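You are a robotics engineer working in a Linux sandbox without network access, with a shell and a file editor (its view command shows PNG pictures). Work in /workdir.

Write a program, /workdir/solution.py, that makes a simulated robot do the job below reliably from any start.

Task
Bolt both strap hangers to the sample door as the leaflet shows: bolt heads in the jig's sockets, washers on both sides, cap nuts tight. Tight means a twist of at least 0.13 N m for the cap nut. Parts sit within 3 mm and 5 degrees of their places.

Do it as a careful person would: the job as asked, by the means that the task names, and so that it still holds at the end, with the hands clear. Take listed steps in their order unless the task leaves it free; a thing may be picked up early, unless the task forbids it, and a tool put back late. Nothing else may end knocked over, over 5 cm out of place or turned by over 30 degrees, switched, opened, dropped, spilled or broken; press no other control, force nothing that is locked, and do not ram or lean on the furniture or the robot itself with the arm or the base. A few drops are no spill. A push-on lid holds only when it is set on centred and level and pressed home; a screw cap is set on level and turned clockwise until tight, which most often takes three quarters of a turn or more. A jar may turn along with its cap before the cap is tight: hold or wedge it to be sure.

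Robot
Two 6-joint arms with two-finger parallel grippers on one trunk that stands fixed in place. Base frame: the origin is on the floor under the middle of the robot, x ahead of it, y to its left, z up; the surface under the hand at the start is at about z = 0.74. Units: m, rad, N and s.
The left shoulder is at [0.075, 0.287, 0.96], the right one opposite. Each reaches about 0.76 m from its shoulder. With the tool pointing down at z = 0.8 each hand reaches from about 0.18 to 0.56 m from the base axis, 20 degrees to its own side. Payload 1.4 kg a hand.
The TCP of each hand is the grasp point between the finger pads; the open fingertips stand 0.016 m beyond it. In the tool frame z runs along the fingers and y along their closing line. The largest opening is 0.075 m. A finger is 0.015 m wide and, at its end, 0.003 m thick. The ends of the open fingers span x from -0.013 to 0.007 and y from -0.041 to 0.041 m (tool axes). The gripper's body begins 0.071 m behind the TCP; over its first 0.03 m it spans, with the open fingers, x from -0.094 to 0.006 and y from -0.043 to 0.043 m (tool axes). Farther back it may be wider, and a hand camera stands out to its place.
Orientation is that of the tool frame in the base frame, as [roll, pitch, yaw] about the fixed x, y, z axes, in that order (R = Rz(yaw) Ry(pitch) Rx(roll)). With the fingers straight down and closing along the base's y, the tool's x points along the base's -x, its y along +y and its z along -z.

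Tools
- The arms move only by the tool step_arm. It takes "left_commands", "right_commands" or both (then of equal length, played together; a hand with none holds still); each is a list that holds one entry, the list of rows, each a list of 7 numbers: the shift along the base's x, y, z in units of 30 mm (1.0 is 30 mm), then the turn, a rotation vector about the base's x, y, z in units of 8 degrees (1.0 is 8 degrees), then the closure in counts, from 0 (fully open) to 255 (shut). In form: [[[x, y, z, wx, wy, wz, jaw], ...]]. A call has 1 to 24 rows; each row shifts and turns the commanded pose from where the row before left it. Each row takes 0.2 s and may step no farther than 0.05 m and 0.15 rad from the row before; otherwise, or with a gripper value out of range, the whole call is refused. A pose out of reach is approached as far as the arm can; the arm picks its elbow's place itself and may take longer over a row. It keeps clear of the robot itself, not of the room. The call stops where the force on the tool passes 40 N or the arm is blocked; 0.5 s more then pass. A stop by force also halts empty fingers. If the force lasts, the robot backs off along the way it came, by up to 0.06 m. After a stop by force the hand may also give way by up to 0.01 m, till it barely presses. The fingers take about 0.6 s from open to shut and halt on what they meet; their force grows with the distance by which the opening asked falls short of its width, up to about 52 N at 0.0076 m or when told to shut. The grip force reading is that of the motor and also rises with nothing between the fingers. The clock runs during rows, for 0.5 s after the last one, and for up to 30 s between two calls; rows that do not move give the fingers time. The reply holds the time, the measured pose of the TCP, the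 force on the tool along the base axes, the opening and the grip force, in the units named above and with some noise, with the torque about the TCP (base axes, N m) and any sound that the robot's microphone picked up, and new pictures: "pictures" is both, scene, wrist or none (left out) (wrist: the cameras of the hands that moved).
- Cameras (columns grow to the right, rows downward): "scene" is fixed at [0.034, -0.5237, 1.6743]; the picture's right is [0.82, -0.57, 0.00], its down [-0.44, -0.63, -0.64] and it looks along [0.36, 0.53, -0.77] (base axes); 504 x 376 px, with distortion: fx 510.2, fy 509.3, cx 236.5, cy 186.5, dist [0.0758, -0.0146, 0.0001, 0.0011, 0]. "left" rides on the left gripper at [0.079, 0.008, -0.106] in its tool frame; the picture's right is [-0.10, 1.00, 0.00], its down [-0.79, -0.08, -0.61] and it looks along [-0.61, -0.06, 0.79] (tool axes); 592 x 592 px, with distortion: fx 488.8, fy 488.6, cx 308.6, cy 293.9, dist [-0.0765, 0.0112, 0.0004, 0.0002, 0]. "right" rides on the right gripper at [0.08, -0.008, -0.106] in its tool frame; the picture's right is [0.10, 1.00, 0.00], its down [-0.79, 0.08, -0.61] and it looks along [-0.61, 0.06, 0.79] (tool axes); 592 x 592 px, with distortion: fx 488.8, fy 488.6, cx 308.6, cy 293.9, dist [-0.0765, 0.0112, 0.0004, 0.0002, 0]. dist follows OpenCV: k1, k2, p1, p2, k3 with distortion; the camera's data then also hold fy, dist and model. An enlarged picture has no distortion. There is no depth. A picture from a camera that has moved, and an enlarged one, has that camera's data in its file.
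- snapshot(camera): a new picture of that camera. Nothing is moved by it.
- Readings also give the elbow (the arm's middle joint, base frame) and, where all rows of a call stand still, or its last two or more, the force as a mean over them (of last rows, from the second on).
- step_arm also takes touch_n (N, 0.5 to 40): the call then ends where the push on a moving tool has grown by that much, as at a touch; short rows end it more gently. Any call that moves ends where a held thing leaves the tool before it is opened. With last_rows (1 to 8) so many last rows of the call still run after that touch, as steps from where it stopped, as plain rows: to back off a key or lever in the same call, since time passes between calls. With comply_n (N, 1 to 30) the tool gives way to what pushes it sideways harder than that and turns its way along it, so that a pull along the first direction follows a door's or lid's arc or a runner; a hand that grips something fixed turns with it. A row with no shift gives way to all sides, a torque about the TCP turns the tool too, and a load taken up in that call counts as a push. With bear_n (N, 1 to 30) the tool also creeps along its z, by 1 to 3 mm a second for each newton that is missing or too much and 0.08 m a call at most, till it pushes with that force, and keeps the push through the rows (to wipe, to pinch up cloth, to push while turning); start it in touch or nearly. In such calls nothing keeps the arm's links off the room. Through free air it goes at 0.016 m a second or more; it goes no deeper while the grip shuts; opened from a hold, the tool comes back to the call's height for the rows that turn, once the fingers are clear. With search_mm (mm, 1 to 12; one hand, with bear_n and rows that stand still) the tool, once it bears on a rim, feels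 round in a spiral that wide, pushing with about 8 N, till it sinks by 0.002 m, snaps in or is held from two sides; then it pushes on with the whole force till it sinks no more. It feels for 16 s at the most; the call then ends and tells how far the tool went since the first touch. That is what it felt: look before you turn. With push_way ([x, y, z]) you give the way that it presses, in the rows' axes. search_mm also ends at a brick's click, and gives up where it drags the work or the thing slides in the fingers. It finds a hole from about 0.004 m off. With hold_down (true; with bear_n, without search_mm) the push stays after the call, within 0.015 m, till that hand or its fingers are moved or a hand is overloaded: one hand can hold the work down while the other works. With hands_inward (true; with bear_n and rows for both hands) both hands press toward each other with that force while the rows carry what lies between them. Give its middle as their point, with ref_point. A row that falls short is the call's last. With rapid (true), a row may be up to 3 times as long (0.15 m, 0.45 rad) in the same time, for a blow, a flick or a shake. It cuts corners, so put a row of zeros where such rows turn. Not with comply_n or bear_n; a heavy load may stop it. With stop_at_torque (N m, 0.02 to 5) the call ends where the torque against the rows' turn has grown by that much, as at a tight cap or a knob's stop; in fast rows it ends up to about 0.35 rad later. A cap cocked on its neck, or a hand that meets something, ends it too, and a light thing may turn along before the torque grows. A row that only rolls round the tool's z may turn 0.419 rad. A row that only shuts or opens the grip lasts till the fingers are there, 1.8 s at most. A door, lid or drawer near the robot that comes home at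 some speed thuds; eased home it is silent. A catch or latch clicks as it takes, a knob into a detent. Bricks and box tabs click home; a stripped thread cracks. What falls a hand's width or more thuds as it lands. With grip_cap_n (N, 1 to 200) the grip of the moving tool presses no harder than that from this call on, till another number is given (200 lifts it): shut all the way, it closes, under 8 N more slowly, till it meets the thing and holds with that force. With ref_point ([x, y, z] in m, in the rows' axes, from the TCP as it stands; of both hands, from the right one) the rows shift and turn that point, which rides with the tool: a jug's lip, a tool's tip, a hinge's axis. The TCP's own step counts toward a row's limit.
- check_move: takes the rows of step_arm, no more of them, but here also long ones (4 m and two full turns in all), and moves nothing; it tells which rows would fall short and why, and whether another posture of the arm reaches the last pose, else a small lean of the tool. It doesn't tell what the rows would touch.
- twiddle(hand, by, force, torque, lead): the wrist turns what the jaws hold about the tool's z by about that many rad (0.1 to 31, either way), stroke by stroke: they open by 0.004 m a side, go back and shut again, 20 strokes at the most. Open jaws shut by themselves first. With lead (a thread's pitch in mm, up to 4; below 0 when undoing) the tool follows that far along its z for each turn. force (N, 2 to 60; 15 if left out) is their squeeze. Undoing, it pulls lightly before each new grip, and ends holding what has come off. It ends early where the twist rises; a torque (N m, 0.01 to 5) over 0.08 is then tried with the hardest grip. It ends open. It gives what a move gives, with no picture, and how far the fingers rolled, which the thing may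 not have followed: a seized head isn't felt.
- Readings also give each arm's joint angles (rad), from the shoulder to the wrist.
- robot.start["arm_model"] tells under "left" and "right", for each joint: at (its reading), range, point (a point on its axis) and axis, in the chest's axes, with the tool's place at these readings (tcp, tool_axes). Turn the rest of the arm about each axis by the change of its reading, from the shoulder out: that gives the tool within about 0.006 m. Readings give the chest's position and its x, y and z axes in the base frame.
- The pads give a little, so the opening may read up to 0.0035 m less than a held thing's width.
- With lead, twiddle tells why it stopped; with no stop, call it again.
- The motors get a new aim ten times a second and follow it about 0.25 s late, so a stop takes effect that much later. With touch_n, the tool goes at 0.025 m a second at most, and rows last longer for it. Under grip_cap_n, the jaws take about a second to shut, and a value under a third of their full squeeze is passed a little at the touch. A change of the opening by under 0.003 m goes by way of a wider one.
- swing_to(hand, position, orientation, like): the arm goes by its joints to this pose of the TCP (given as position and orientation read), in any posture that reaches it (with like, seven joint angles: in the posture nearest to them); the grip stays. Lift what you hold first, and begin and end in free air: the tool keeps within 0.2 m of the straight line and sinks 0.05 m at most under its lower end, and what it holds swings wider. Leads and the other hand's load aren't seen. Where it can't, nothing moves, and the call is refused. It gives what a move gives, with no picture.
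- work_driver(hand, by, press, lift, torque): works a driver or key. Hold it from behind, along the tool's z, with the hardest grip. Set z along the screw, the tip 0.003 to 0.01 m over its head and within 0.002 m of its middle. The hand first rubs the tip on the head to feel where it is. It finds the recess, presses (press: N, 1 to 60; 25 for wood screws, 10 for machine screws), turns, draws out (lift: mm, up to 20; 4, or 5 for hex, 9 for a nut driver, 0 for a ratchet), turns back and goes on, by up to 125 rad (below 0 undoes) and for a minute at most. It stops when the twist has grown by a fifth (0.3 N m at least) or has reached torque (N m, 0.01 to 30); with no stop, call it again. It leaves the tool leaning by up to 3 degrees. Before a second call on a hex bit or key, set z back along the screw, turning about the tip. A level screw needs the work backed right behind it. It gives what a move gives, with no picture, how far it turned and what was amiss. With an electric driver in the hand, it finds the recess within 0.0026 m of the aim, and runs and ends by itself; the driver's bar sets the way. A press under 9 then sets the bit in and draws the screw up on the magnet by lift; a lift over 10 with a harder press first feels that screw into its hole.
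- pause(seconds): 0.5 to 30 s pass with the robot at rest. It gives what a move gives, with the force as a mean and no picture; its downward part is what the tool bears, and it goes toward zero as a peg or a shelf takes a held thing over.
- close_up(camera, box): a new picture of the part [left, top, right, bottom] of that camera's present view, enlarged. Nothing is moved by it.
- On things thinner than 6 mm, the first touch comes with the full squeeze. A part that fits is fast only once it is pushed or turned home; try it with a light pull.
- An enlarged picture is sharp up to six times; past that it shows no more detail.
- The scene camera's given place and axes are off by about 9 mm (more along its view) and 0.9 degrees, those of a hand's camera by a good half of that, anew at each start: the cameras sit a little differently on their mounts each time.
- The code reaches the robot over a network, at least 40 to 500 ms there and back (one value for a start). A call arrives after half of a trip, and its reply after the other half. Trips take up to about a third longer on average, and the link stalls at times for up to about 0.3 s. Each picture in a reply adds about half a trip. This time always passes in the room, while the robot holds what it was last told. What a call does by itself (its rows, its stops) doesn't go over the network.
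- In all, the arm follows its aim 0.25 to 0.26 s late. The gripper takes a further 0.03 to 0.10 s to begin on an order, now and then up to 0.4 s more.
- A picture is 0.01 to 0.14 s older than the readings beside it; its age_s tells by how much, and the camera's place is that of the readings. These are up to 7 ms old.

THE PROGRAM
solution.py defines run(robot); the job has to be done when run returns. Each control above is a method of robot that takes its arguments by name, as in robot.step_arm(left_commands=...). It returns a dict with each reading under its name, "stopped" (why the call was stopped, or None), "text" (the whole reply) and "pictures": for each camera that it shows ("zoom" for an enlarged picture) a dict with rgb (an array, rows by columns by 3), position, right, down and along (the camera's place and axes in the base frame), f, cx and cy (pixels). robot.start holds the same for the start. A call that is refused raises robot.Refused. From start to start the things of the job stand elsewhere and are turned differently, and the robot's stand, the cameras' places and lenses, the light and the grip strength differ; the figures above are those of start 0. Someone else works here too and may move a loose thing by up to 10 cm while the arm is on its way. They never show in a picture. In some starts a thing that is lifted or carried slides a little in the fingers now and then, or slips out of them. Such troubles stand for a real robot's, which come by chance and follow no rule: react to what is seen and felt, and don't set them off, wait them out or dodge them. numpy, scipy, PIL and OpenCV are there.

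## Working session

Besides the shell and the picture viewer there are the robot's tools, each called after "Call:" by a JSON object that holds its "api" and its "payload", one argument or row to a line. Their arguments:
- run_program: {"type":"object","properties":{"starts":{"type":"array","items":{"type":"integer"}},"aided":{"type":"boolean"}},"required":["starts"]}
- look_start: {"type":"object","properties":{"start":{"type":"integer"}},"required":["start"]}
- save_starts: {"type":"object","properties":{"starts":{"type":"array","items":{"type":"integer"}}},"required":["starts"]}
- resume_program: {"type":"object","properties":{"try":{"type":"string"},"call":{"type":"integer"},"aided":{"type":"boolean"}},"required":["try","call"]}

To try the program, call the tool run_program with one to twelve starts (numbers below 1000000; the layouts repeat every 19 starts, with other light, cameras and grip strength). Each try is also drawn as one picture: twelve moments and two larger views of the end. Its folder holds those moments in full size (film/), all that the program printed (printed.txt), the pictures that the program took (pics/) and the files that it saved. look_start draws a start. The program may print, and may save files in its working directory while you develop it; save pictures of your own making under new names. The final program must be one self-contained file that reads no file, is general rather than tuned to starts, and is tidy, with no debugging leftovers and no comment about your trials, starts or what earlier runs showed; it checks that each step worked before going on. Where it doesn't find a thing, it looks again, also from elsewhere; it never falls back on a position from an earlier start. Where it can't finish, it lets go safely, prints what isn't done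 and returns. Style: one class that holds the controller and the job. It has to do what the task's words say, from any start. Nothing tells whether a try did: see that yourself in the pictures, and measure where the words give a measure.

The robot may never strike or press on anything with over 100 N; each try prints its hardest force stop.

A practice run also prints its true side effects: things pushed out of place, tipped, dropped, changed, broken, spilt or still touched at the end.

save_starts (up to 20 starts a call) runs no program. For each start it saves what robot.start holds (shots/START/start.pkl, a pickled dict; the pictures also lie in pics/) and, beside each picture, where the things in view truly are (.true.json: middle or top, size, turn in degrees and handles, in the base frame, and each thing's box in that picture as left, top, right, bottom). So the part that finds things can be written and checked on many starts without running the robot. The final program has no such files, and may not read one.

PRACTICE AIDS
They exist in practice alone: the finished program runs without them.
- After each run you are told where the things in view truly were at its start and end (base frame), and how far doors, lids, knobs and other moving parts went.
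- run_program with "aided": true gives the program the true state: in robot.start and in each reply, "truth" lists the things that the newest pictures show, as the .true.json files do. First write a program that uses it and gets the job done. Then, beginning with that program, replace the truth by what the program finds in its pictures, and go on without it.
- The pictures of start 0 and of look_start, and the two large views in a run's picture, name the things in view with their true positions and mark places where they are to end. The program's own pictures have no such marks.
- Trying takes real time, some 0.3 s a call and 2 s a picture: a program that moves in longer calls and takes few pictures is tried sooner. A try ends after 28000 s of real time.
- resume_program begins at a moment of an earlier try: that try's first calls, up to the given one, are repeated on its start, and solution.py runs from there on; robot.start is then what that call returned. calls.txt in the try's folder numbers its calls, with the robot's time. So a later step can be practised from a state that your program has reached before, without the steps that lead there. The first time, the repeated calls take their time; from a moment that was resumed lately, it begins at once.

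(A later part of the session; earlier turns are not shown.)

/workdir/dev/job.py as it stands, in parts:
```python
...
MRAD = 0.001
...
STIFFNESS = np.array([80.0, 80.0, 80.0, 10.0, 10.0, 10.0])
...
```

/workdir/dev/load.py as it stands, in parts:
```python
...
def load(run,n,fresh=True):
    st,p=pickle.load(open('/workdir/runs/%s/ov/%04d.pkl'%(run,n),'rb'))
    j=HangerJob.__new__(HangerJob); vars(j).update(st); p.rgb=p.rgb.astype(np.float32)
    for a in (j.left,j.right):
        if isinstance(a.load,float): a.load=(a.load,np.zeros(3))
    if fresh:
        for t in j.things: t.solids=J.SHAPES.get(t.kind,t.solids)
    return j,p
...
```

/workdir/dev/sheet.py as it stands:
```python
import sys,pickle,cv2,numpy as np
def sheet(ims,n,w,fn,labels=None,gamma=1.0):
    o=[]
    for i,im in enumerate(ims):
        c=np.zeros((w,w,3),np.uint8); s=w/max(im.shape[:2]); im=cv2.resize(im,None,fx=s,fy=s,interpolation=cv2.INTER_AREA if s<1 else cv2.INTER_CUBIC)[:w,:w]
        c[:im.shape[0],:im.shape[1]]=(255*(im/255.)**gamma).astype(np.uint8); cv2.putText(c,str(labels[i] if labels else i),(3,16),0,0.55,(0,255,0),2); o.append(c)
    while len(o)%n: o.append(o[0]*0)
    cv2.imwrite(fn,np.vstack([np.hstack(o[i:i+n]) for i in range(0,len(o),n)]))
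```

```bash
cd /workdir && du -sh runs/* | sort -h | tail -30; nproc; free -g
```

```text
82M	runs/008_start12
82M	runs/008_start7
82M	runs/012_start0
93M	runs/014_start5
94M	runs/013_start2
223M	runs/013_start12
314M	runs/012_start12
314M	runs/014_start12
327M	runs/015_start3
352M	runs/010_start1
377M	runs/014_start2
378M	runs/010_start0
481M	runs/010_start2
519M	runs/014_start0
570M	runs/013_start0
676M	runs/015_start12
713M	runs/015_start2
724M	runs/013_start1
1.5G	runs/015_start0
2.0G	runs/016_start1
2.2G	runs/015_start1
2.4G	runs/016_start21
2.4G	runs/016_start25
2.5G	runs/016_start0
2.5G	runs/016_start12
2.5G	runs/016_start3
2.6G	runs/016_start20
2.8G	runs/016_start22
3.8G	runs/016_start24
4.1G	runs/016_start23
2
               total        used        free      shared  buff/cache   available
Mem:               3           0           3           0           0           3
Swap:              0           0           0
```

```bash
cd /workdir && awk '$1>=100 && $1<=134' runs/016_start24/log.txt | cut -c1-200; cat dev/ov.py dev/load.py; cat dev/mock.py
```

```text
100 145s   pic 100 right f1174 finger:0.61 table:0.90 bolt:0.63[-0.1,-0.,-0.1]
101 147s   set_jaws [ 0.7 -0.6  0.3 -0.2 -0.2 -0.4] gap 23.2 grip 0.1
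102 149s   move right 5 miss mrad [-0.31 -1.4  -5.34  1.21 -0.27 -5.16] mm [1.41 1.17 1.89]
103 149s RESULT bolt True [-0.69 -0.2   0.01  0.04 -0.02 -0.06]
103 149s PICK left bolt [340.19  24.12 740.  ] [-45, 27]
103 149s   pic 103 right f1048 finger:0.70 table:0.89 bolt:0.72[,0.5,-0.3,-0.5]
104 153s   move right 18 miss mrad [ 0.46 -2.21  3.33 -1.4   2.63 -2.51] mm [-0.59 -0.32 -0.25]
105 158s   move left 17 miss mrad [ 0.12 -1.57 -0.57  4.16 -1.88 -8.68] mm [-0.38  0.35  0.43]
106 158s   pic 106 left f693 finger:0.84 table:0.85 bolt:0.86[-0.,,0.1,0.2]
107 160s   move left 4 miss mrad [ 0.94  1.96  6.66  4.83  0.7  -4.05] mm [-2.79  2.97 -2.95]
108 160s   pic 108 left f1198 finger:0.86 table:0.89 bolt:0.81[-0.8,0.5,0.4]
109 162s   pulse [  0.    0.    0.  -12.5   5.    3. ] -> [  1.4   0.4   0.7 -18.9   5.5   3.8]
109 162s  trim 1 [ 1.9 -2.9  1.9 -0.3 -0.3 -0.3] -> [-0.4  0.4  0.8  0.6  0.3  0. ]
110 162s   pic 110 left f1162 finger:0.84 table:0.89 bolt:0.82[-0.2,0.,,0.1]
111 163s   pulse [0.  0.  0.  5.3 0.  0. ] -> [-0.8  0.  -0.2 12.   0.3 -0.3]
112 164s   pulse [ 0.   0.   0.  -6.4  0.   0. ] -> [ -0.4  -0.3  -0.2 -10.7  -0.6   0.1]
112 164s  trim 2 [-0.6  0.6  0.5  0.7  0.4  0. ] -> [-0.5  0.4  0.4  0.6  0.3  0. ]
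113 164s  trim 0 [-0.5  0.4  0.4  0.7  0.3  0. ] -> [-0.5  0.4  0.4  0.7  0.3  0. ]
113 164s   pic 113 left f1162 finger:0.87 table:0.90 bolt:0.82[-0.2,0.1,0.1]
114 166s   lower [-0.2 12.2  0.3 -1.4  0.5 -0.2] gap 25.1 grip 0.0
115 168s   lower [-1.7  9.5  0.1  0.2 -0.5 -0.8] gap 25.1 grip 0.0
115 168s  lower 6.6 got 8.2
115 168s  trim 0 [-0.1  0.8  1.5  0.6  0.3  0.1] -> [-0.1  0.8  1.5  0.6  0.3  0.1]
116 170s   set_jaws [-0.6 -0.1 -0.   0.1  0.5  0.9] gap 8.0 grip 32.4
117 170s   pic 117 left f1169 finger:0.88 table:0.90 bolt:0.81[0.3,0.,0.1]
118 172s   move left 7 miss mrad [ 1.54  3.83 -2.42  6.28  0.42  1.59] mm [-0.29  1.18 -1.29]
119 172s  in hand [17.61  0.09 39.21] tilt 0.4
119 172s   pic 119 left f1478 finger:0.85 table:0.89 bolt:0.68[-0.1,-0.,,0.,] bolt:0.89[-0.,0.,0.] bolt:0.89[-0.,0.,0.] bolt:0.89[-0.,,0.,,0.1] bolt:0.75[-0.,0.,0.]
120 177s   move left 18 miss mrad [-2.14  3.61  2.94  3.35 -1.1  -2.21] mm [-2.29 -0.51 -3.13]
121 177s   pic 121 left f489 finger:0.75 table:0.80 bolt:0.90[-0.,-0.,0.]
122 179s   move left 4 miss mrad [-1.13  1.05  4.76  3.75 -2.12 -3.56] mm [-2.47  0.23 -2.4 ]
123 179s   pic 123 left f1169 finger:0.88 table:0.72 bolt:0.88[-0.,-0.,0.]
124 181s   pulse [ 0.   0.   0.  -9.5 -3.7  0. ] -> [ 0.4  0.1 -0.2 -9.4 -3.2  0.4]
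124 181s  trim 1 [ 2.8  0.   0.8 -0.1 -0.4  0.1] -> [ 0.1 -0.   0.2 -0.2  0.2  0. ]
125 181s  trim 0 [ 0.1  0.1 -0.1 -0.1  0.3 -0. ] -> [ 0.1  0.1 -0.1 -0.1  0.3 -0. ]
125 181s   pic 125 left f1169 finger:0.88 table:0.72 bolt:0.86[-0.,-0.,0.]
126 184s   lower [-0.9  6.8  1.9 -0.7 -0.6  0.3] gap 8.0 grip 33.6
127 185s   lower [ 0.6  1.9 -4.4  2.4  0.1  0.4] gap 8.0 grip 32.7
128 187s   lower [-2.1  5.4 -8.9  1.4  0.6 -0. ] gap 8.0 grip 32.4
128 187s  lower 9.4 got 4.1
129 187s sunk [ 2.11 -0.69 -2.09  0.12 -0.45 -0.15]
129 187s   pic 129 left f1170 finger:0.87 table:0.71 bolt:0.42[-0.1,-3.2,1.5]
130 189s   set_jaws [ 0.8 -0.9  0.4  0.   0.8 -0.1] gap 23.0 grip 0.0
131 191s   move left 5 miss mrad [ 0.43 -0.32  2.85 -7.15 -1.57 -0.99] mm [ 0.97  0.21 -0.19]
132 191s RESULT bolt False [ 0.  0.  0. -0.  0. -0.]
132 191s PICK right bolt [ 543.93 -118.62  747.97] [21, 21]
132 191s   pic 132 left f1020 finger:0.86 table:0.65 bolt:0.12(no)
133 195s   move left 17 miss mrad [ 1.33 -1.86  4.44  0.66 -0.92 -0.36] mm [-1.39  0.14 -0.54]
134 199s   move right 17 miss mrad [ 1.56  2.67  3.71  3.5  -0.1   0.71] mm [-2.43 -0.   -2.56]
import sys,glob,cv2; sys.path.insert(0,'/workdir/dev')
from sheet import sheet
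# ov.py dir n w numbers...   (dir:number allowed)
d=sys.argv[1]; n=int(sys.argv[2]); w=int(sys.argv[3]); ims=[]; lab=[]
for a in sys.argv[4:]:
    if ':' in a:
        st,a=a.split(':'); d=d.split('_start')[0]+'_start'+st
    if '-' in a:
        lo,hi=map(int,a.split('-')); fs=[f for f in sorted(glob.glob(d+'/ov/*.jpg')) if lo<=int(f[-8:-4])<=hi]
    else: fs=['%s/ov/%04d.jpg'%(d,int(a))]
    ims+=[cv2.imread(f) for f in fs]; lab+=[d.split('start')[-1]+':'+f[-8:-4] for f in fs]
sheet(ims,n,w,'/workdir/tmp/a.png',lab)
import sys,glob; sys.path.insert(0,'/workdir/dev')
from job import *
import job as J
from sheet import sheet
def load(run,n,fresh=True):
    st,p=pickle.load(open('/workdir/runs/%s/ov/%04d.pkl'%(run,n),'rb'))
    j=HangerJob.__new__(HangerJob); vars(j).update(st); p.rgb=p.rgb.astype(np.float32)
    for a in (j.left,j.right):
        if isinstance(a.load,float): a.load=(a.load,np.zeros(3))
    if fresh:
        for t in j.things: t.solids=J.SHAPES.get(t.kind,t.solids)
    return j,p
def show(j,p,things,s=1.5):
    m=outline(p,j.scene(p.camera,things))
    if not len(m.owner): return overlay(p,[],s)
    o,st=edge_candidates(p,m,4)
    return overlay(p,[(m,((np.abs(o)<np.maximum(1.5,0.2*m.scale)[:,None])&(st>.3)).any(1))],s)
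def crop(j,p,im,point,half,s):
    u=project(p,apply(inverse(j.where(p.camera)),point))
    if p.camera.holder: u=p.size-1-u
    return cv2.getRectSubPix(np.ascontiguousarray(im),(2*half,2*half),tuple(((u+.5)*s-.5).round()))
# crude smoke test: draws the job's own belief; arms have a plain dead band
import sys,os,json,shutil; sys.path.insert(0,'/workdir/dev')
from job import *
import job as J
st=int(sys.argv[1])
d='/workdir/tmp/m_start%d'%st; shutil.rmtree(d,ignore_errors=True); os.makedirs(d); os.chdir(d)
class R:
    class Refused(Exception): pass
    start=pickle.load(open(f'/workdir/shots/{st%38}/start.pkl','rb'))
    def __init__(s):
        s.q={};s.cmd={};s.qc={};s.gap={'left':.075,'right':.075}; s.state=dict(s.start); s.clock=0
    def bind(s,j):
        s.j=j
        for a in (j.left,j.right): s.q[a.name]=a.joints.copy(); s.qc[a.name]=a.joints.copy(); s.cmd[a.name]=a.aim.copy()
        T=json.load(open(f'/workdir/shots/{st%19}/pics/000_scene.true.json'))['things']
        A=np.array([(x,y) for y in COLUMNS for x in (85,25,-30)]+[(-85,72)])*MM; B=np.array([t['centre'][:2] for t in T[3:16]])
        a,b=A-A.mean(0),B-B.mean(0); yaw=np.arctan2((a[:,0]*b[:,1]-a[:,1]*b[:,0]).sum(),(a*b).sum())
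        Tb=flat(*B.mean(0),.74,yaw)@flat(*-A.mean(0))
        s.W=[(j.jig,flat(.563,.056,.74)),(j.door,flat(*T[0]['centre'][:2],.74,(T[0]['yaw']+90)*DEG)),(j.board,Tb)]+[(p,Tb@at) for p,at in j.riders(j.board)]
        s.H=[flat(*T[k]['centre'][:2],.762,(T[k]['yaw']+90)*DEG)@flat(-.044) for k in (1,2)]
    def step_arm(s,left_commands=None,right_commands=None,rapid=False,**k):
        for n,c in (('left',left_commands),('right',right_commands)):
            if c is None: continue
            a=getattr(s.j,n); assert 1<=len(c[0])<=24
            for row in c[0]:
                v=np.array(row[:6])*np.repeat([.03,8*DEG],3); f=3 if rapid else 1
                assert norm(v[:3])<=.05*f and norm(v[3:])<=.15*f and 0<=row[6]<=255,row
                s.cmd[n]=advanced(s.cmd[n],v); s.clock+=.2
                for _ in range(8): s.qc[n]=s.qc[n]+joint_step(*chain(a.base,s.qc[n]),s.cmd[n])
                rest,lead=s.j.friction(a,s.q[n]); e=s.qc[n]-rest
                s.q[n]=s.q[n]+np.sign(e)*(np.maximum(np.abs(e)-lead-PULSE_START,0)*PULSE_GAIN if len(c[0])==2 else np.maximum(np.abs(e)-lead,0))
            g=.075*(1-row[6]/255); tip=apply(s.j.tool(a),FINGERTIP)
            for t in s.j.things:
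                if t.kind in GRIP_WIDTHS and t.pose is not None and (norm(s.j.grip_point(t)-tip)<.008 or t.holder is a): g=max(g,GRIP_WIDTHS[t.kind]-.001)
            T=chain(a.base,s.q[n])[0]; ang=s.q[n]*[-a.side,1,1,1,-a.side,-a.side]+[0,0,0,0,np.pi/2,0]
            s.state.update({n+'_position':T[:3,3],n+'_orientation':Rotation.from_matrix(T[:3,:3]).as_euler('xyz'),n+'_joint angles':np.insert(ang,2,0),n+'_finger_gap':max(g,.003)})
        s.clock+=.7; s.state['clock']=s.clock
        return dict(s.state)
    def swing_to(s,hand,position,orientation,like=None):
        a=getattr(s.j,hand); s.cmd[hand]=pose(position,Rotation.from_euler('xyz',orientation).as_matrix())
        for _ in range(30): s.qc[hand]=s.qc[hand]+joint_step(*chain(a.base,s.qc[hand]),s.cmd[hand])
        s.q[hand]=s.qc[hand].copy()
        return s.step_arm(**{hand+'_commands':[[[0]*6+[255*(1-a.opening/.075)]]]})
    def draw(s,name,box):
        j=s.j; cam=[t for t in j.things if t.kind==name][0]; L=cam.lens; W,H=L.size; s.clock+=.3
        z=W/(box[2]-box[0]) if box else 1; c=(L.centre+.5-(box[:2] if box else 0))*z
        k=2; p=Record(focal=L.focal[0]*z/k*np.ones(2),centre=c/k-.5)
        V=inverse(j.where(cam)); sc=j.scene(cam)+[Record(solids=t.solids,pose=V@T,up=UP) for t,T in s.W if t.pose is None]
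        if any(h.pose is None for h in j.hangers): sc+=[Record(solids=SHAPES['hanger'],pose=V@T,up=UP) for T in s.H]
        px=np.stack(np.meshgrid(np.arange(W//k),np.arange(H//k)),-1).reshape(-1,2)
        rgb=cv2.resize(cast(sc,rays_through(p,px))[1].reshape(H//k,W//k,3),None,fx=k,fy=k).astype(np.uint8)
        C=chain(cam.holder.base,s.q[name])[0]@cam.mount if cam.holder else cam.mount
        return dict(rgb=rgb,f=L.focal[0]*z,cx=c[0],cy=c[1],position=C[:3,3],right=C[:3,0],down=C[:3,1],along=C[:3,2])
    def snapshot(s,camera): return {'pictures':{camera:s.draw(camera,None)}}
    def close_up(s,camera,box): return {'pictures':{'zoom':s.draw(camera,box)}}
r=R(); init=Dev.__init__
def hooked(self,robot): init(self,robot); r.bind(self)
Dev.__init__=hooked
run(r)
```

View /workdir/start0/pics/000_scene.png

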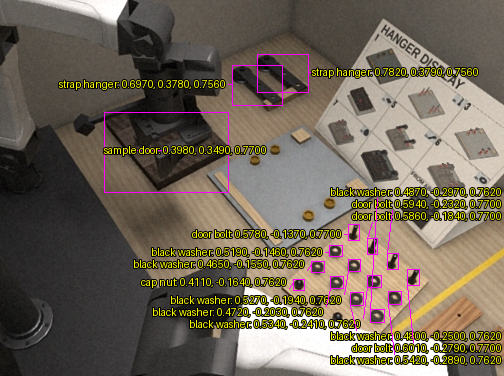

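```bash
cd /workdir && rm -rf runs/00[2-9]_* runs/01[0-4]_*/ov runs/01[0-5]_*/pics runs/016_start{0,3,12}/ov runs/016_*/pics tmp/m_start*; df -h . | tail -1; python dev/ov.py runs/016_start24 3 600 125 129 132
```

```text
/dev/vda        252G   27G   55G  34% /
```

View /workdir/tmp/a.png

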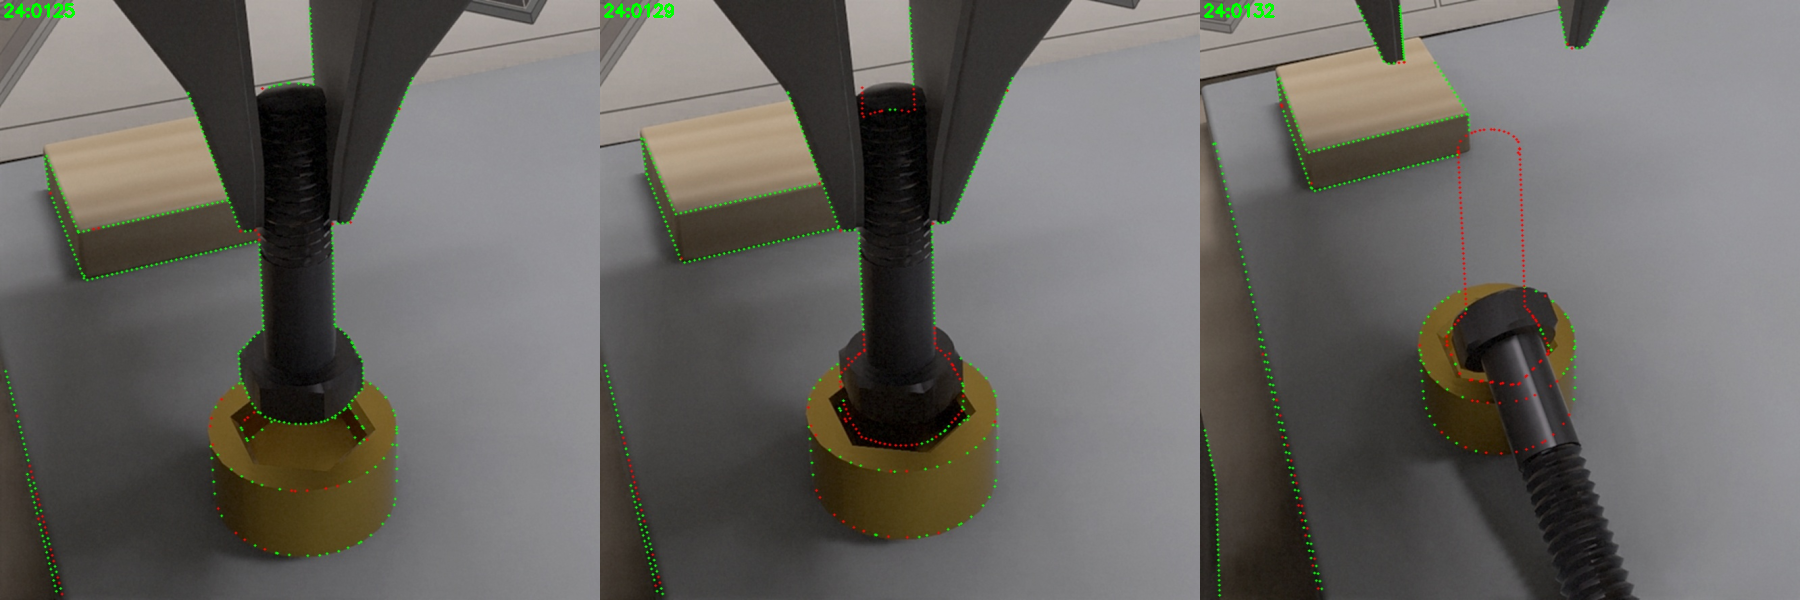

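```bash
cd /workdir && for f in f1 f4 f5 f6 f7 f8; do echo "#### $f"; cat dev/$f.py; done; ls -la tmp/rows.pkl; python dev/f5.py
```

```text
#### f1
import sys,pickle,glob
sys.path.insert(0,'dev')
from job import *
import __main__, job as J
sys.modules['solution']=J
class U(pickle.Unpickler):
    def find_class(self,m,n):
        return getattr(J,n) if hasattr(J,n) and not m.startswith(('numpy','builtins','scipy')) else super().find_class(m,n)
rows=[]
for f in sorted(sum([glob.glob('runs/%s_start*/moves.pkl'%r) for r in sys.argv[1:]],[])):
    s=int(f.split('start')[1].split('/')[0])
    st=U(open(f.replace('moves','ck_end'),'rb')).load()
    for m in pickle.load(open(f,'rb')):
        arm=st[m['arm']]; base=arm.base; e=arm.errors
        t0=gravity_torques(base,m['after'],NO_LOAD); t1=gravity_torques(base,m['after'],m['load'])-t0
        q=m['after']+e[OFFSET]+e[SAG]*(t0+t1); B=base@pose(*e[BASE].reshape(2,3))
        u0=gravity_torques(B,q,NO_LOAD); u1=gravity_torques(B,q,m['load'])-u0
        rows.append(dict(s=s,run=f[5:8],t0=t0,t1=t1,u0=u0,u1=u1,**m))
pickle.dump(rows,open('tmp/rows.pkl','wb')); print(len(rows))
#### f4
import sys,pickle,glob
sys.path.insert(0,'dev')
from job import *
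rows=pickle.load(open('tmp/rows.pkl','rb'))
def robust(X,y):
    w=np.ones(len(y))
    for _ in range(10):
        c=np.linalg.lstsq(X*w[:,None],y*w,rcond=None)[0]; e=y-X@c; s=1.48*np.median(abs(e)); w=1/np.sqrt(1+(e/2/s)**2)
    return c,s,e
for j in range(6):
    X=[];y=[];S=[]
    for r in rows:
        if r['kind']!='follow' or (r['load'][0] and r['gap']<.002): continue
        p=r['path'][:,j]; d=np.sign(p[-1]-p[-2])
        k=len(p)-1
        while k>0 and np.sign(p[k]-p[k-1])==d: k-=1
        if abs(p[-1]-p[k])<0.03 or abs(p[-1]-p[-2])<.0002: continue
        if abs(r['after'][j]-p[-1])>.05: continue
        K=STIFFNESS[j]*MRAD; W=r['load'][0]
        v=(p[-1]-p[max(0,len(p)-3)])/MRAD/100
        X.append([d,d*abs(r['u0'][j]+r['u1'][j]),1,r['t0'][j],-(r['u0'][j]-r['t0'][j])/K,-r['u1'][j]/K*(W==6.5),-r['u1'][j]/K*(W==5.2),v]); y.append((r['aims'][-2][j]-r['after'][j])/MRAD); S.append((r['s'],r['arm']))
    X=np.array(X);y=np.array(y)
    c,s,e=robust(X,y)
    print('j%d'%(j+1),len(y),'lead %.1f per %.2f const %.1f droop %.2f off %.2f door %.2f hanger %.2f speed %.1f'%tuple(c),'sd %.1f'%s)
    out=[]
    for k in sorted(set(S)):
        m=np.array([q==k for q in S])
        if m.sum()>25: out.append((np.median(e[m]),np.median(e[m]*X[m,0])))
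    if out: print('    per-arm bias sd %.1f, friction sd %.1f'%tuple(np.std(out,0)))
#### f5
import sys,pickle,glob
sys.path.insert(0,'dev')
from job import *
from scipy.optimize import least_squares
rows=pickle.load(open('tmp/rows.pkl','rb'))
im=np.full((900,1500,3),255,np.uint8)
for j in (0,1,3,4,5):
    D=[]
    for r in rows:
        if r['kind']!='pulse' or r['turns'][j]==0 or abs(r['turns'][j])>=.009: continue
        if r['run']=='016' and r['s']==20 and r['call']>312: continue
        W=r['load'][0]; u1=r['u1'][j]*(.85 if W==6.5 else 1); d=np.sign(r['turns'][j])
        push=d*(r['aims'][-2][j]-r['before'][j]+u1/STIFFNESS[j])/MRAD
        rest=d*(r['aims'][-1][j]-r['before'][j]+u1/STIFFNESS[j])/MRAD
        D.append((push,d,r['t0'][j],u1,d*(r['after'][j]-r['before'][j])/MRAD,W,abs(r['turns'][j])/MRAD,rest))
    D=np.array(D); P,d,t0,u1,mv,W,want,rest=D.T
    def x(c): return P-c[1]-c[2]*abs(t0+u1)+c[3]*d*t0+c[4]*rest
    def f(c): return np.r_[c[0]*np.logaddexp(0,x(c)/1.5)*1.5-mv,.3*(c[2]-(2 if j<3 else 14))/3,.3*c[3]/3,c[4]*3]
    s=least_squares(f,[.5,20,2,0,0],loss='soft_l1'); c=s.x
    e=s.fun[:len(D)]
    print('j%d'%(j+1),len(D),'gain %.2f start %.1f per %.2f droop %.2f rest %.2f'%tuple(c),'sd %.2f loaded %.2f | now %.2f %.2f'%(e[W==0].std(),e[W>0].std(),(mv-want)[W==0].std(),(mv-want)[W>0].std()))
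    ox,oy=(j%3)*500+150,(j//3)*450+380
    cv2.line(im,(ox-140,oy),(ox+340,oy),0);cv2.line(im,(ox,oy+50),(ox,oy-370),0)
    for k in range(-10,35,10): cv2.line(im,(ox+k*10,oy),(ox+k*10,oy+6),0)
    for k in range(0,20,5): cv2.line(im,(ox-6,oy-k*20),(ox,oy-k*20),0)
    for a,b,w in zip(x(c),mv,W): cv2.circle(im,(int(ox+a*10),int(oy-b*20)),2,(200,0,0) if w==0 else (0,0,220) if w>6 else (0,150,0),-1)
cv2.imwrite('tmp/a.png',im)
#### f6
import sys,json,glob,pickle
sys.path.insert(0,'dev')
from job import *
for s in range(19):
    H={}
    for t in (s,s+19):
      for f in glob.glob('shots/%d/pics/*.true.json'%t):
        d=json.load(open(f))
        for o in (d if isinstance(d,list) else d['things']):
            n=o.get('name') or o.get('what') 
            if 'hanger' in n or 'batten' in n: H[tuple(np.round(o['centre'],2))]=(n,o['centre'],o['yaw'],o.get('size'))
    out=[]
    for n,m,a,sz in sorted(H.values(),key=lambda v:(v[0],v[1])):
        if 'batten' in n: out.append('batten %s %s %s'%(m[:2],a,sz if s==0 else '')); continue
        yaw=(a+90)*DEG; T=flat(m[0],m[1],0,yaw)@flat(-.044)
        r=[norm(apply(T,(x,.016,0))[:2]-(0.06,.3)) for x in (-.045,0,.04,.07)]
        out.append('%s %d r %s'%(m[:2],a,np.round(np.array(r)/MM)))
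    print(s,' | '.join(out))
rows=pickle.load(open('tmp/rows.pkl','rb'))
for r in rows:
    if r['run']=='016' and r['kind']=='set_jaws' and r['gap']<.006 and r['load'][0]: print(r['s'],r['call'],r['before'],'aim',r['aims'][-1],r['after'])
L=[]
for r in rows:
    base=flat(0.06,0.3*(1 if r['arm']=='left' else -1),0.96)
    d=difference(chain(base,r['aims'][-1])[0],chain(base,r['after'])[0])
    L.append((norm(d[:3])/MM,norm(d[3:])/MRAD,r['run'],r['s'],r['call'],r['kind'],((r['aims'][-1]-r['after'])/MRAD).round(),r['force']))
for l in sorted(L,key=lambda l:-l[0])[:12]: print('%.0f %.0f'%l[:2],*l[2:])
print()
for l in sorted(L,key=lambda l:-abs(l[6]).max())[:8]: print('%.0f %.0f'%l[:2],*l[2:])
#### f7
import sys
sys.path.insert(0,'dev')
from job import *
base=flat(.06,.3,.96)
def ik(goal):
    q=np.array([.2,1.3,1.2,-.7,.1,-1.5])
    for _ in range(60): q=np.clip(q+joint_step(*chain(base,q),goal),np.r_[LOWEST[:2],.25,LOWEST[3:]],HIGHEST)
    return q,norm(difference(goal,chain(base,q)[0]))/MM
R=np.array([[-1, 0, 0], [0, 0, -1], [0, -1, 0.0]])
for s,m,a in ((12,(.806,.423),23),(2,(.795,.424),3),(14,(.799,.42),22),(11,(.777,.39),-16)):
    T=flat(m[0],m[1],.762,(a+90)*DEG)@flat(-.044)
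    for x in (40,60):
      for yaw in (-10,0,10,20,30):
        p=apply(T,(x*MM,.006,.0022)); b=np.arctan2(p[1]-.3,p[0]-.06)
        goal=flat(*p,b+(90+yaw)*DEG)@pose(rotation=(20*DEG,0,0))@pose((0,.016,0),R)
        q,e=ik(goal); print(s,x,yaw,'rel to strap %.0f'%(b/DEG+yaw-a),q,'%.1f'%e)
#### f8
import sys,pickle
sys.path.insert(0,'dev')
from job import *
np.set_printoptions(precision=3)
rows=[r for r in pickle.load(open('tmp/rows.pkl','rb')) if r['arm']=='left']
base=flat(.06,.3,.96)
for a,b in zip(rows,rows[1:]):
    if a['kind']=='set_jaws' and .003<a['gap']<.006 and a['load'][0]:
        stopped=b['call']-a['call']>2
        q=b['before'] if stopped else b['after']
        d0=difference(chain(base,a['aims'][-1])[0],chain(base,a['after'])[0])
        rise=(chain(base,q)[0][2,3]-chain(base,a['after'])[0][2,3])/MM
        print(a['run'],a['s'],a['call'],'STOP' if stopped else 'ok  ','err before %.0f'%(norm(d0[:3])/MM),'rise %.0f'%rise,'dq',((q-a['after'])/MRAD).round(),'t1',a['t1'][1:4],'' if stopped else 'err after %.0f'%(norm(difference(chain(base,b['aims'][-1])[0],chain(base,b['after'])[0])[:3])/MM), '' if stopped else 'lead err %.0f'%(norm(difference(chain(base,b['aims'][-2])[0],chain(base,b['after'])[0])[:3])/MM), '' if stopped else ((b['aims'][-2]-b['after'])/MRAD).round())
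-rw-r--r-- 1 agent agent 5582261 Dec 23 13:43 tmp/rows.pkl
j1 48 gain 0.00 start -318417.7 per 2.00 droop 0.00 rest 0.00 sd 2.05 loaded 1.91 | now 2.94 2.20
j2 573 gain 0.36 start 8.1 per 3.25 droop 0.31 rest -0.01 sd 2.70 loaded 2.92 | now 2.80 2.97
j4 717 gain 0.27 start 7.4 per 10.90 droop 5.72 rest 1.85 sd 4.87 loaded 4.90 | now 4.65 5.91
j5 876 gain 0.26 start 12.6 per 20.00 droop 22.41 rest -0.35 sd 2.53 loaded 2.07 | now 2.29 1.96
j6 778 gain 0.32 start 14.3 per 193.47 droop -173.82 rest 2.47 sd 2.24 loaded 2.03 | now 2.47 2.07
```

```bash
cd /workdir && for s in 1 20 21 22 23 24 25; do echo "== $s"; grep -E "sunk|RESULT|SETBACK" runs/016_start$s/log.txt | awk '$2+0<440' | cut -c1-90; done
```

```text
== 1
47 81s sunk [ 0.11  0.07 -4.54  0.61 -1.1   0.25]
50 86s RESULT bolt True [-0.01 -0.04 -0.    0.   -0.03 -6.01]
74 119s sunk [ 0.38  0.27 -4.67 -0.16 -0.14 -0.82]
77 124s RESULT bolt True [ 0.02 -0.01 -0.    0.02 -0.02  3.33]
96 153s RESULT bolt True [-0.59 -0.86 -0.    0.05 -0.03  0.22]
116 186s sunk [-0.6   0.12 -3.21 -0.18 -0.17 -0.23]
119 190s RESULT bolt True [-0.08 -0.03 -0.01 -0.   -0.03 -0.43]
139 225s RESULT bolt True [-0.45  0.3   0.    0.04 -0.03 -0.23]
160 258s sunk [-0.4   0.09 -2.19 -0.24 -0.12  0.2 ]
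163 263s RESULT bolt True [ 0.01 -0.1   0.01  0.   -0.03  0.6 ]
184 295s sunk [-0.82 -0.11 -2.74 -0.78  0.26  0.73]
187 299s RESULT washer True [ 0.   -0.01  0.02  0.46 -0.66  0.  ]
208 330s sunk [-0.08 -0.32 -3.04 -1.08 -0.16  1.13]
211 335s RESULT washer True [ 0.14  0.45  0.04  0.21 -1.11 -0.  ]
238 377s sunk [-1.14  0.07 -3.64 -1.67  0.48  0.25]
241 382s RESULT washer True [-0.27  0.23 -0.05  0.14 -0.16  0.  ]
265 417s sunk [-1.33  0.04 -3.08 -0.22  1.    1.19]
268 422s RESULT washer True [-0.35  0.12 -0.05 -0.11 -0.33  0.  ]
276 433s SETBACK the left arm was stopped: stopped in row 7 (left hand): the held thing le
== 20
36 66s sunk [ 0.38 -0.21 -3.46 -0.25 -0.95  0.58]
39 71s RESULT bolt True [-0.04 -0.13 -0.01  0.02 -0.01  1.52]
61 102s sunk [-0.08  0.05 -3.57  0.48  0.08 -0.69]
64 106s RESULT bolt True [-0.13 -0.   -0.    0.03 -0.06  2.96]
86 140s RESULT bolt True [-0.27 -0.11 -0.    0.05 -0.03  0.18]
111 179s sunk [-0.78  0.23 -3.42  0.01  0.16  0.4 ]
114 184s RESULT bolt True [-0.09 -0.01 -0.01 -0.   -0.02  0.17]
136 222s RESULT bolt True [-0.66 -0.47 -0.01  0.05 -0.03 -1.56]
162 260s sunk [ 0.81 -0.33 -2.19  0.04 -0.64  0.41]
165 264s RESULT bolt True [ 0.02 -0.12  0.01  0.01 -0.04 -0.11]
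186 298s sunk [-2.04 -0.95 -7.26 -0.23  0.7  -0.09]
189 302s RESULT washer True [-0.02 -0.23 -0.02  0.37 -1.14  0.  ]
219 344s sunk [-1.04 -0.17 -2.29 -1.07 -0.03  0.52]
222 348s RESULT washer True [ 0.28  0.35  0.07 -0.19 -0.82 -0.  ]
248 390s sunk [-1.37  0.28 -4.12 -0.93 -0.    0.49]
251 394s RESULT washer True [-0.38  0.16 -0.08  0.01 -0.11  0.  ]
268 421s sunk [-1.19  0.39 -3.54 -0.85 -0.12 -0.09]
271 426s RESULT washer True [-0.36  0.1  -0.05 -0.15 -0.42  0.  ]
== 21
36 69s sunk [ 0.08 -0.04 -4.55  0.36 -0.06 -0.28]
39 74s RESULT bolt True [-0.1  -0.01 -0.01  0.01 -0.02 -4.69]
60 104s sunk [ 0.35  0.56 -4.21  0.02  0.13 -0.29]
63 109s RESULT bolt True [-0.22 -0.11 -0.02  0.01 -0.05  1.48]
83 140s RESULT bolt True [-0.34 -0.05  0.01  0.04 -0.02  0.22]
103 174s sunk [-0.46  0.16 -3.75  0.29 -0.06  0.01]
106 178s RESULT bolt True [-0.02  0.02 -0.01 -0.   -0.01  0.17]
127 211s sunk [ 0.35 -0.16 -2.59 -0.27 -0.13 -0.27]
130 216s RESULT bolt True [-0.07  0.03 -0.01 -0.02 -0.01  0.91]
150 248s sunk [-0.42 -0.2  -2.65 -1.91 -0.8   0.21]
153 253s RESULT washer True [-0.02  0.08  0.02  0.58 -0.64 -0.  ]
176 286s sunk [-1.36 -0.39 -7.34 -3.7   4.39 -2.63]
179 290s RESULT washer True [-0.04  0.53 -0.    0.87 -1.33 -0.  ]
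202 328s sunk [-1.33  0.42 -5.09  0.47 -0.58  0.87]
205 333s RESULT washer True [-0.29  0.09 -0.03 -0.22 -0.14 -0.  ]
227 367s sunk [-1.42  0.2  -3.93 -1.83  1.22  0.57]
230 372s RESULT washer True [-0.21  0.31 -0.01  0.18 -0.58  0.  ]
== 22
39 68s sunk [ 0.28 -0.2  -4.01 -0.04 -0.94  0.5 ]
42 73s RESULT bolt True [-0.05 -0.09 -0.01  0.03 -0.04 -0.84]
63 103s sunk [-0.31  0.04 -4.14 -0.62  0.31  0.4 ]
66 108s RESULT bolt True [-0.16 -0.06 -0.01  0.02 -0.04 -2.53]
85 138s RESULT bolt True [-0.52 -0.55 -0.06  0.04 -0.05 -0.02]
112 178s sunk [-0.81  0.15 -3.76 -0.19  0.23 -0.09]
115 183s RESULT bolt True [-0.04 -0.01 -0.   -0.   -0.02  0.09]
134 215s RESULT bolt True [-0.63 -1.66 -0.05  0.04 -0.04 -0.48]
163 256s sunk [-0.59  0.28 -3.61  0.01  0.63  0.48]
166 259s RESULT bolt True [-0.07 -0.02  0.   -0.02 -0.04  0.81]
187 291s sunk [-1.05  0.06 -3.54 -0.29  0.16  0.49]
190 296s RESULT washer True [ 0.25 -0.28  0.02  0.29 -1.27 -0.  ]
208 322s sunk [-0.92 -0.53 -3.17 -0.41 -0.28 -0.7 ]
211 326s RESULT washer True [ 0.16 -0.02  0.05  0.78 -1.24  0.  ]
230 356s RESULT washer True [-0.71 -1.16 -0.01  0.01 -0.    1.02]
256 397s sunk [-1.38  0.71 -3.76  0.09  0.61  0.38]
259 401s RESULT washer True [-0.53  0.2  -0.07 -0.09 -0.04  0.  ]
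281 434s sunk [-2.18  0.86 -6.1   0.24  0.62 -0.34]
284 439s RESULT washer True [-0.29  0.2  -0.04 -0.32 -0.59  0.  ]
== 23
38 65s sunk [ 0.26 -0.13 -2.1   0.11 -0.26  0.52]
41 70s RESULT bolt True [ 0.04 -0.04  0.01  0.02 -0.02 -2.41]
54 85s SETBACK the right arm was stopped: stopped in row 18 (right hand): the held thing l
90 139s sunk [-0.01 -0.15 -3.96 -0.97  1.25 -0.36]
93 143s RESULT bolt True [-0.15 -0.03 -0.02  0.01 -0.06  2.87]
109 168s RESULT bolt True [-1.19 -0.84 -0.02  0.03 -0.06  0.42]
131 201s sunk [-1.04  0.35 -3.14  0.    0.42  0.18]
134 205s RESULT bolt True [-0.04 -0.01  0.    0.   -0.01  0.68]
155 239s RESULT bolt True [-1.49 -0.3  -0.04  0.03 -0.05 -1.93]
175 269s sunk [-0.78  0.25 -3.56  0.03  0.04 -0.42]
178 273s RESULT bolt True [-0.22 -0.01 -0.01 -0.02 -0.09 -0.53]
198 303s sunk [-1.38 -0.55 -5.69 -0.42  0.39  0.41]
201 307s RESULT washer True [ 0.09 -0.18  0.01  0.15 -0.91 -0.  ]
218 332s sunk [-1.31 -0.56 -5.35 -0.38  0.23  0.13]
221 337s RESULT washer True [-0.05 -0.1  -0.    0.29 -0.29 -0.  ]
240 366s RESULT washer True [-1.25 -1.31 -0.03 -0.   -0.01  1.48]
== 24
51 79s sunk [ 0.56 -0.14 -4.76  0.11 -0.53 -0.07]
54 83s RESULT bolt True [-0.01 -0.04 -0.01  0.01 -0.    0.91]
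83 118s sunk [ 0.26  0.28 -3.47 -0.13 -0.42 -0.02]
86 122s RESULT bolt True [-0.05 -0.08 -0.01  0.01 -0.01 -2.22]
103 149s RESULT bolt True [-0.69 -0.2   0.01  0.04 -0.02 -0.06]
129 187s sunk [ 2.11 -0.69 -2.09  0.12 -0.45 -0.15]
132 191s RESULT bolt False [ 0.  0.  0. -0.  0. -0.]
150 222s RESULT bolt True [-0.55 -0.13 -0.01  0.03 -0.03 -0.15]
172 254s sunk [-1.08  0.5  -3.27 -0.29  0.27  0.18]
175 258s RESULT bolt True [-0.11  0.09  0.   -0.04 -0.05  0.52]
201 294s sunk [-1.2  -0.11 -4.   -1.39 -0.02  0.9 ]
204 298s RESULT washer True [ 0.   -0.14  0.01  0.23 -0.72 -0.  ]
227 331s sunk [-1.08 -0.5  -4.55 -1.37 -0.19  0.82]
230 335s RESULT washer True [ 0.11 -0.1   0.01  0.47 -1.   -0.  ]
252 368s sunk [-0.9  -0.59 -2.9   0.9  -0.6   0.76]
255 372s RESULT washer False [ 0.  0.  0. -0.  0. -0.]
275 402s sunk [-1.32  0.25 -3.19 -0.36  0.46  0.3 ]
278 406s RESULT washer True [-0.1   0.22  0.01  0.08 -1.35  0.02]
== 25
38 68s sunk [ 0.56 -0.15 -4.67 -0.67 -1.03 -0.77]
41 73s RESULT bolt True [ 0.25 -0.08  0.02  0.02 -0.05 -2.98]
63 102s sunk [ 0.06 -0.17 -3.27  0.33 -0.35 -0.35]
66 106s RESULT bolt True [-0.01 -0.18 -0.01  0.04 -0.03  3.  ]
88 138s RESULT bolt True [-0.96  0.06  0.02  0.04 -0.02  0.49]
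108 170s sunk [-0.7   0.15 -3.26  0.15  0.04  0.5 ]
111 174s RESULT bolt True [-0.13  0.02 -0.01 -0.01 -0.06 -0.01]
133 207s sunk [ 0.47  0.26 -4.05 -0.34 -0.77 -0.65]
136 211s RESULT bolt True [-0.07  0.1  -0.   -0.01 -0.04 -4.43]
164 252s sunk [-0.3  -0.   -2.43 -0.08 -0.47  0.39]
167 256s RESULT washer True [ 0.42 -0.43  0.04  0.03 -1.24 -0.  ]
195 296s sunk [-0.43 -0.1  -3.98 -0.35 -1.65 -0.23]
198 301s RESULT washer True [-0.   -0.14 -0.    0.27 -0.73 -0.  ]
220 336s sunk [-1.48  0.38 -4.47  1.42 -0.87 -0.59]
223 341s RESULT washer True [ 0.04 -0.79  0.04 -0.17 -0.78  0.  ]
241 368s sunk [-1.24  0.68 -4.62 -0.99 -2.    0.93]
244 372s RESULT washer True [-0.09 -0.04  0.   -0.8  -0.94 -0.01]
285 424s sunk [ 0.59 -0.59 -5.74  0.12  0.53  0.03]
```

```bash
cd /workdir && python dev/f4.py; cat > dev/f9.py <<'E'
import sys,pickle,glob
sys.path.insert(0,'dev')
from job import *
from scipy.optimize import least_squares
rows=pickle.load(open('tmp/rows.pkl','rb'))
j=int(sys.argv[1])
keys=sorted({(r['run'],r['s'],r['arm']) for r in rows})
im=np.full((1200,1600,3),255,np.uint8); n=0
for k in keys:
    D=[]
    for r in rows:
        if (r['run'],r['s'],r['arm'])!=k or r['kind']!='pulse' or r['turns'][j]==0 or abs(r['turns'][j])>=.009: continue
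        if r['run']=='016' and r['s']==20 and r['call']>312: continue
        W=r['load'][0]; u1=r['u1'][j]*(.85 if W==6.5 else 1); d=np.sign(r['turns'][j])
        push=d*(r['aims'][-2][j]-r['before'][j]+u1/STIFFNESS[j])/MRAD
        D.append((push-(9.8 if j>2 else 1.8)*abs(r['u0'][j]+u1),d,d*(r['after'][j]-r['before'][j])/MRAD,W,len(r['aims'])))
    if len(D)<18 or n>=16: continue
    ox,oy=(n%4)*400+20,(n//4)*300+260; n+=1
    cv2.putText(im,str(k),(ox+5,oy-235),0,.5,0)
    cv2.line(im,(ox,oy),(ox+360,oy),0);cv2.line(im,(ox,oy+20),(ox,oy-250),0)
    for t in range(0,45,10): cv2.line(im,(ox+t*8,oy),(ox+t*8,oy+6),0)
    for t in range(0,20,5): cv2.line(im,(ox-6,oy-t*12),(ox,oy-t*12),0)
    for p,d,m,W,L in D: cv2.circle(im,(int(ox+p*8),int(oy-m*12)),3,(200,0,0) if d>0 else (0,0,220),-1 if W==0 else 1)
cv2.imwrite('tmp/a.png',im)
E
python dev/f9.py 3
```

```text
j1 363 lead 8.7 per -15.33 const -0.3 droop 0.00 off -0.51 door -2.76 hanger -3.52 speed 0.3 sd 2.3
    per-arm bias sd 0.8, friction sd 0.7
j2 1430 lead 6.2 per 1.80 const -1.0 droop -0.27 off 0.84 door 0.85 hanger 1.05 speed -0.7 sd 4.4
    per-arm bias sd 2.0, friction sd 1.6
j3 1478 lead 7.2 per 1.55 const -4.7 droop 0.34 off -1.33 door 1.06 hanger 0.93 speed -0.7 sd 6.2
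    per-arm bias sd 2.5, friction sd 1.0
j4 1473 lead 7.0 per 9.80 const 1.1 droop -3.04 off -0.03 door 0.78 hanger 0.99 speed 9.3 sd 5.8
    per-arm bias sd 2.1, friction sd 1.6
j5 240 lead 11.5 per -12.46 const 0.1 droop -12.56 off 0.57 door 1.02 hanger 1.37 speed 9.4 sd 2.6
    per-arm bias sd 0.8, friction sd 0.8
j6 287 lead 11.2 per -72.88 const 0.1 droop 65.56 off -5.54 door 2.27 hanger -21.45 speed 3.9 sd 3.3
    per-arm bias sd 0.8, friction sd 0.4
```

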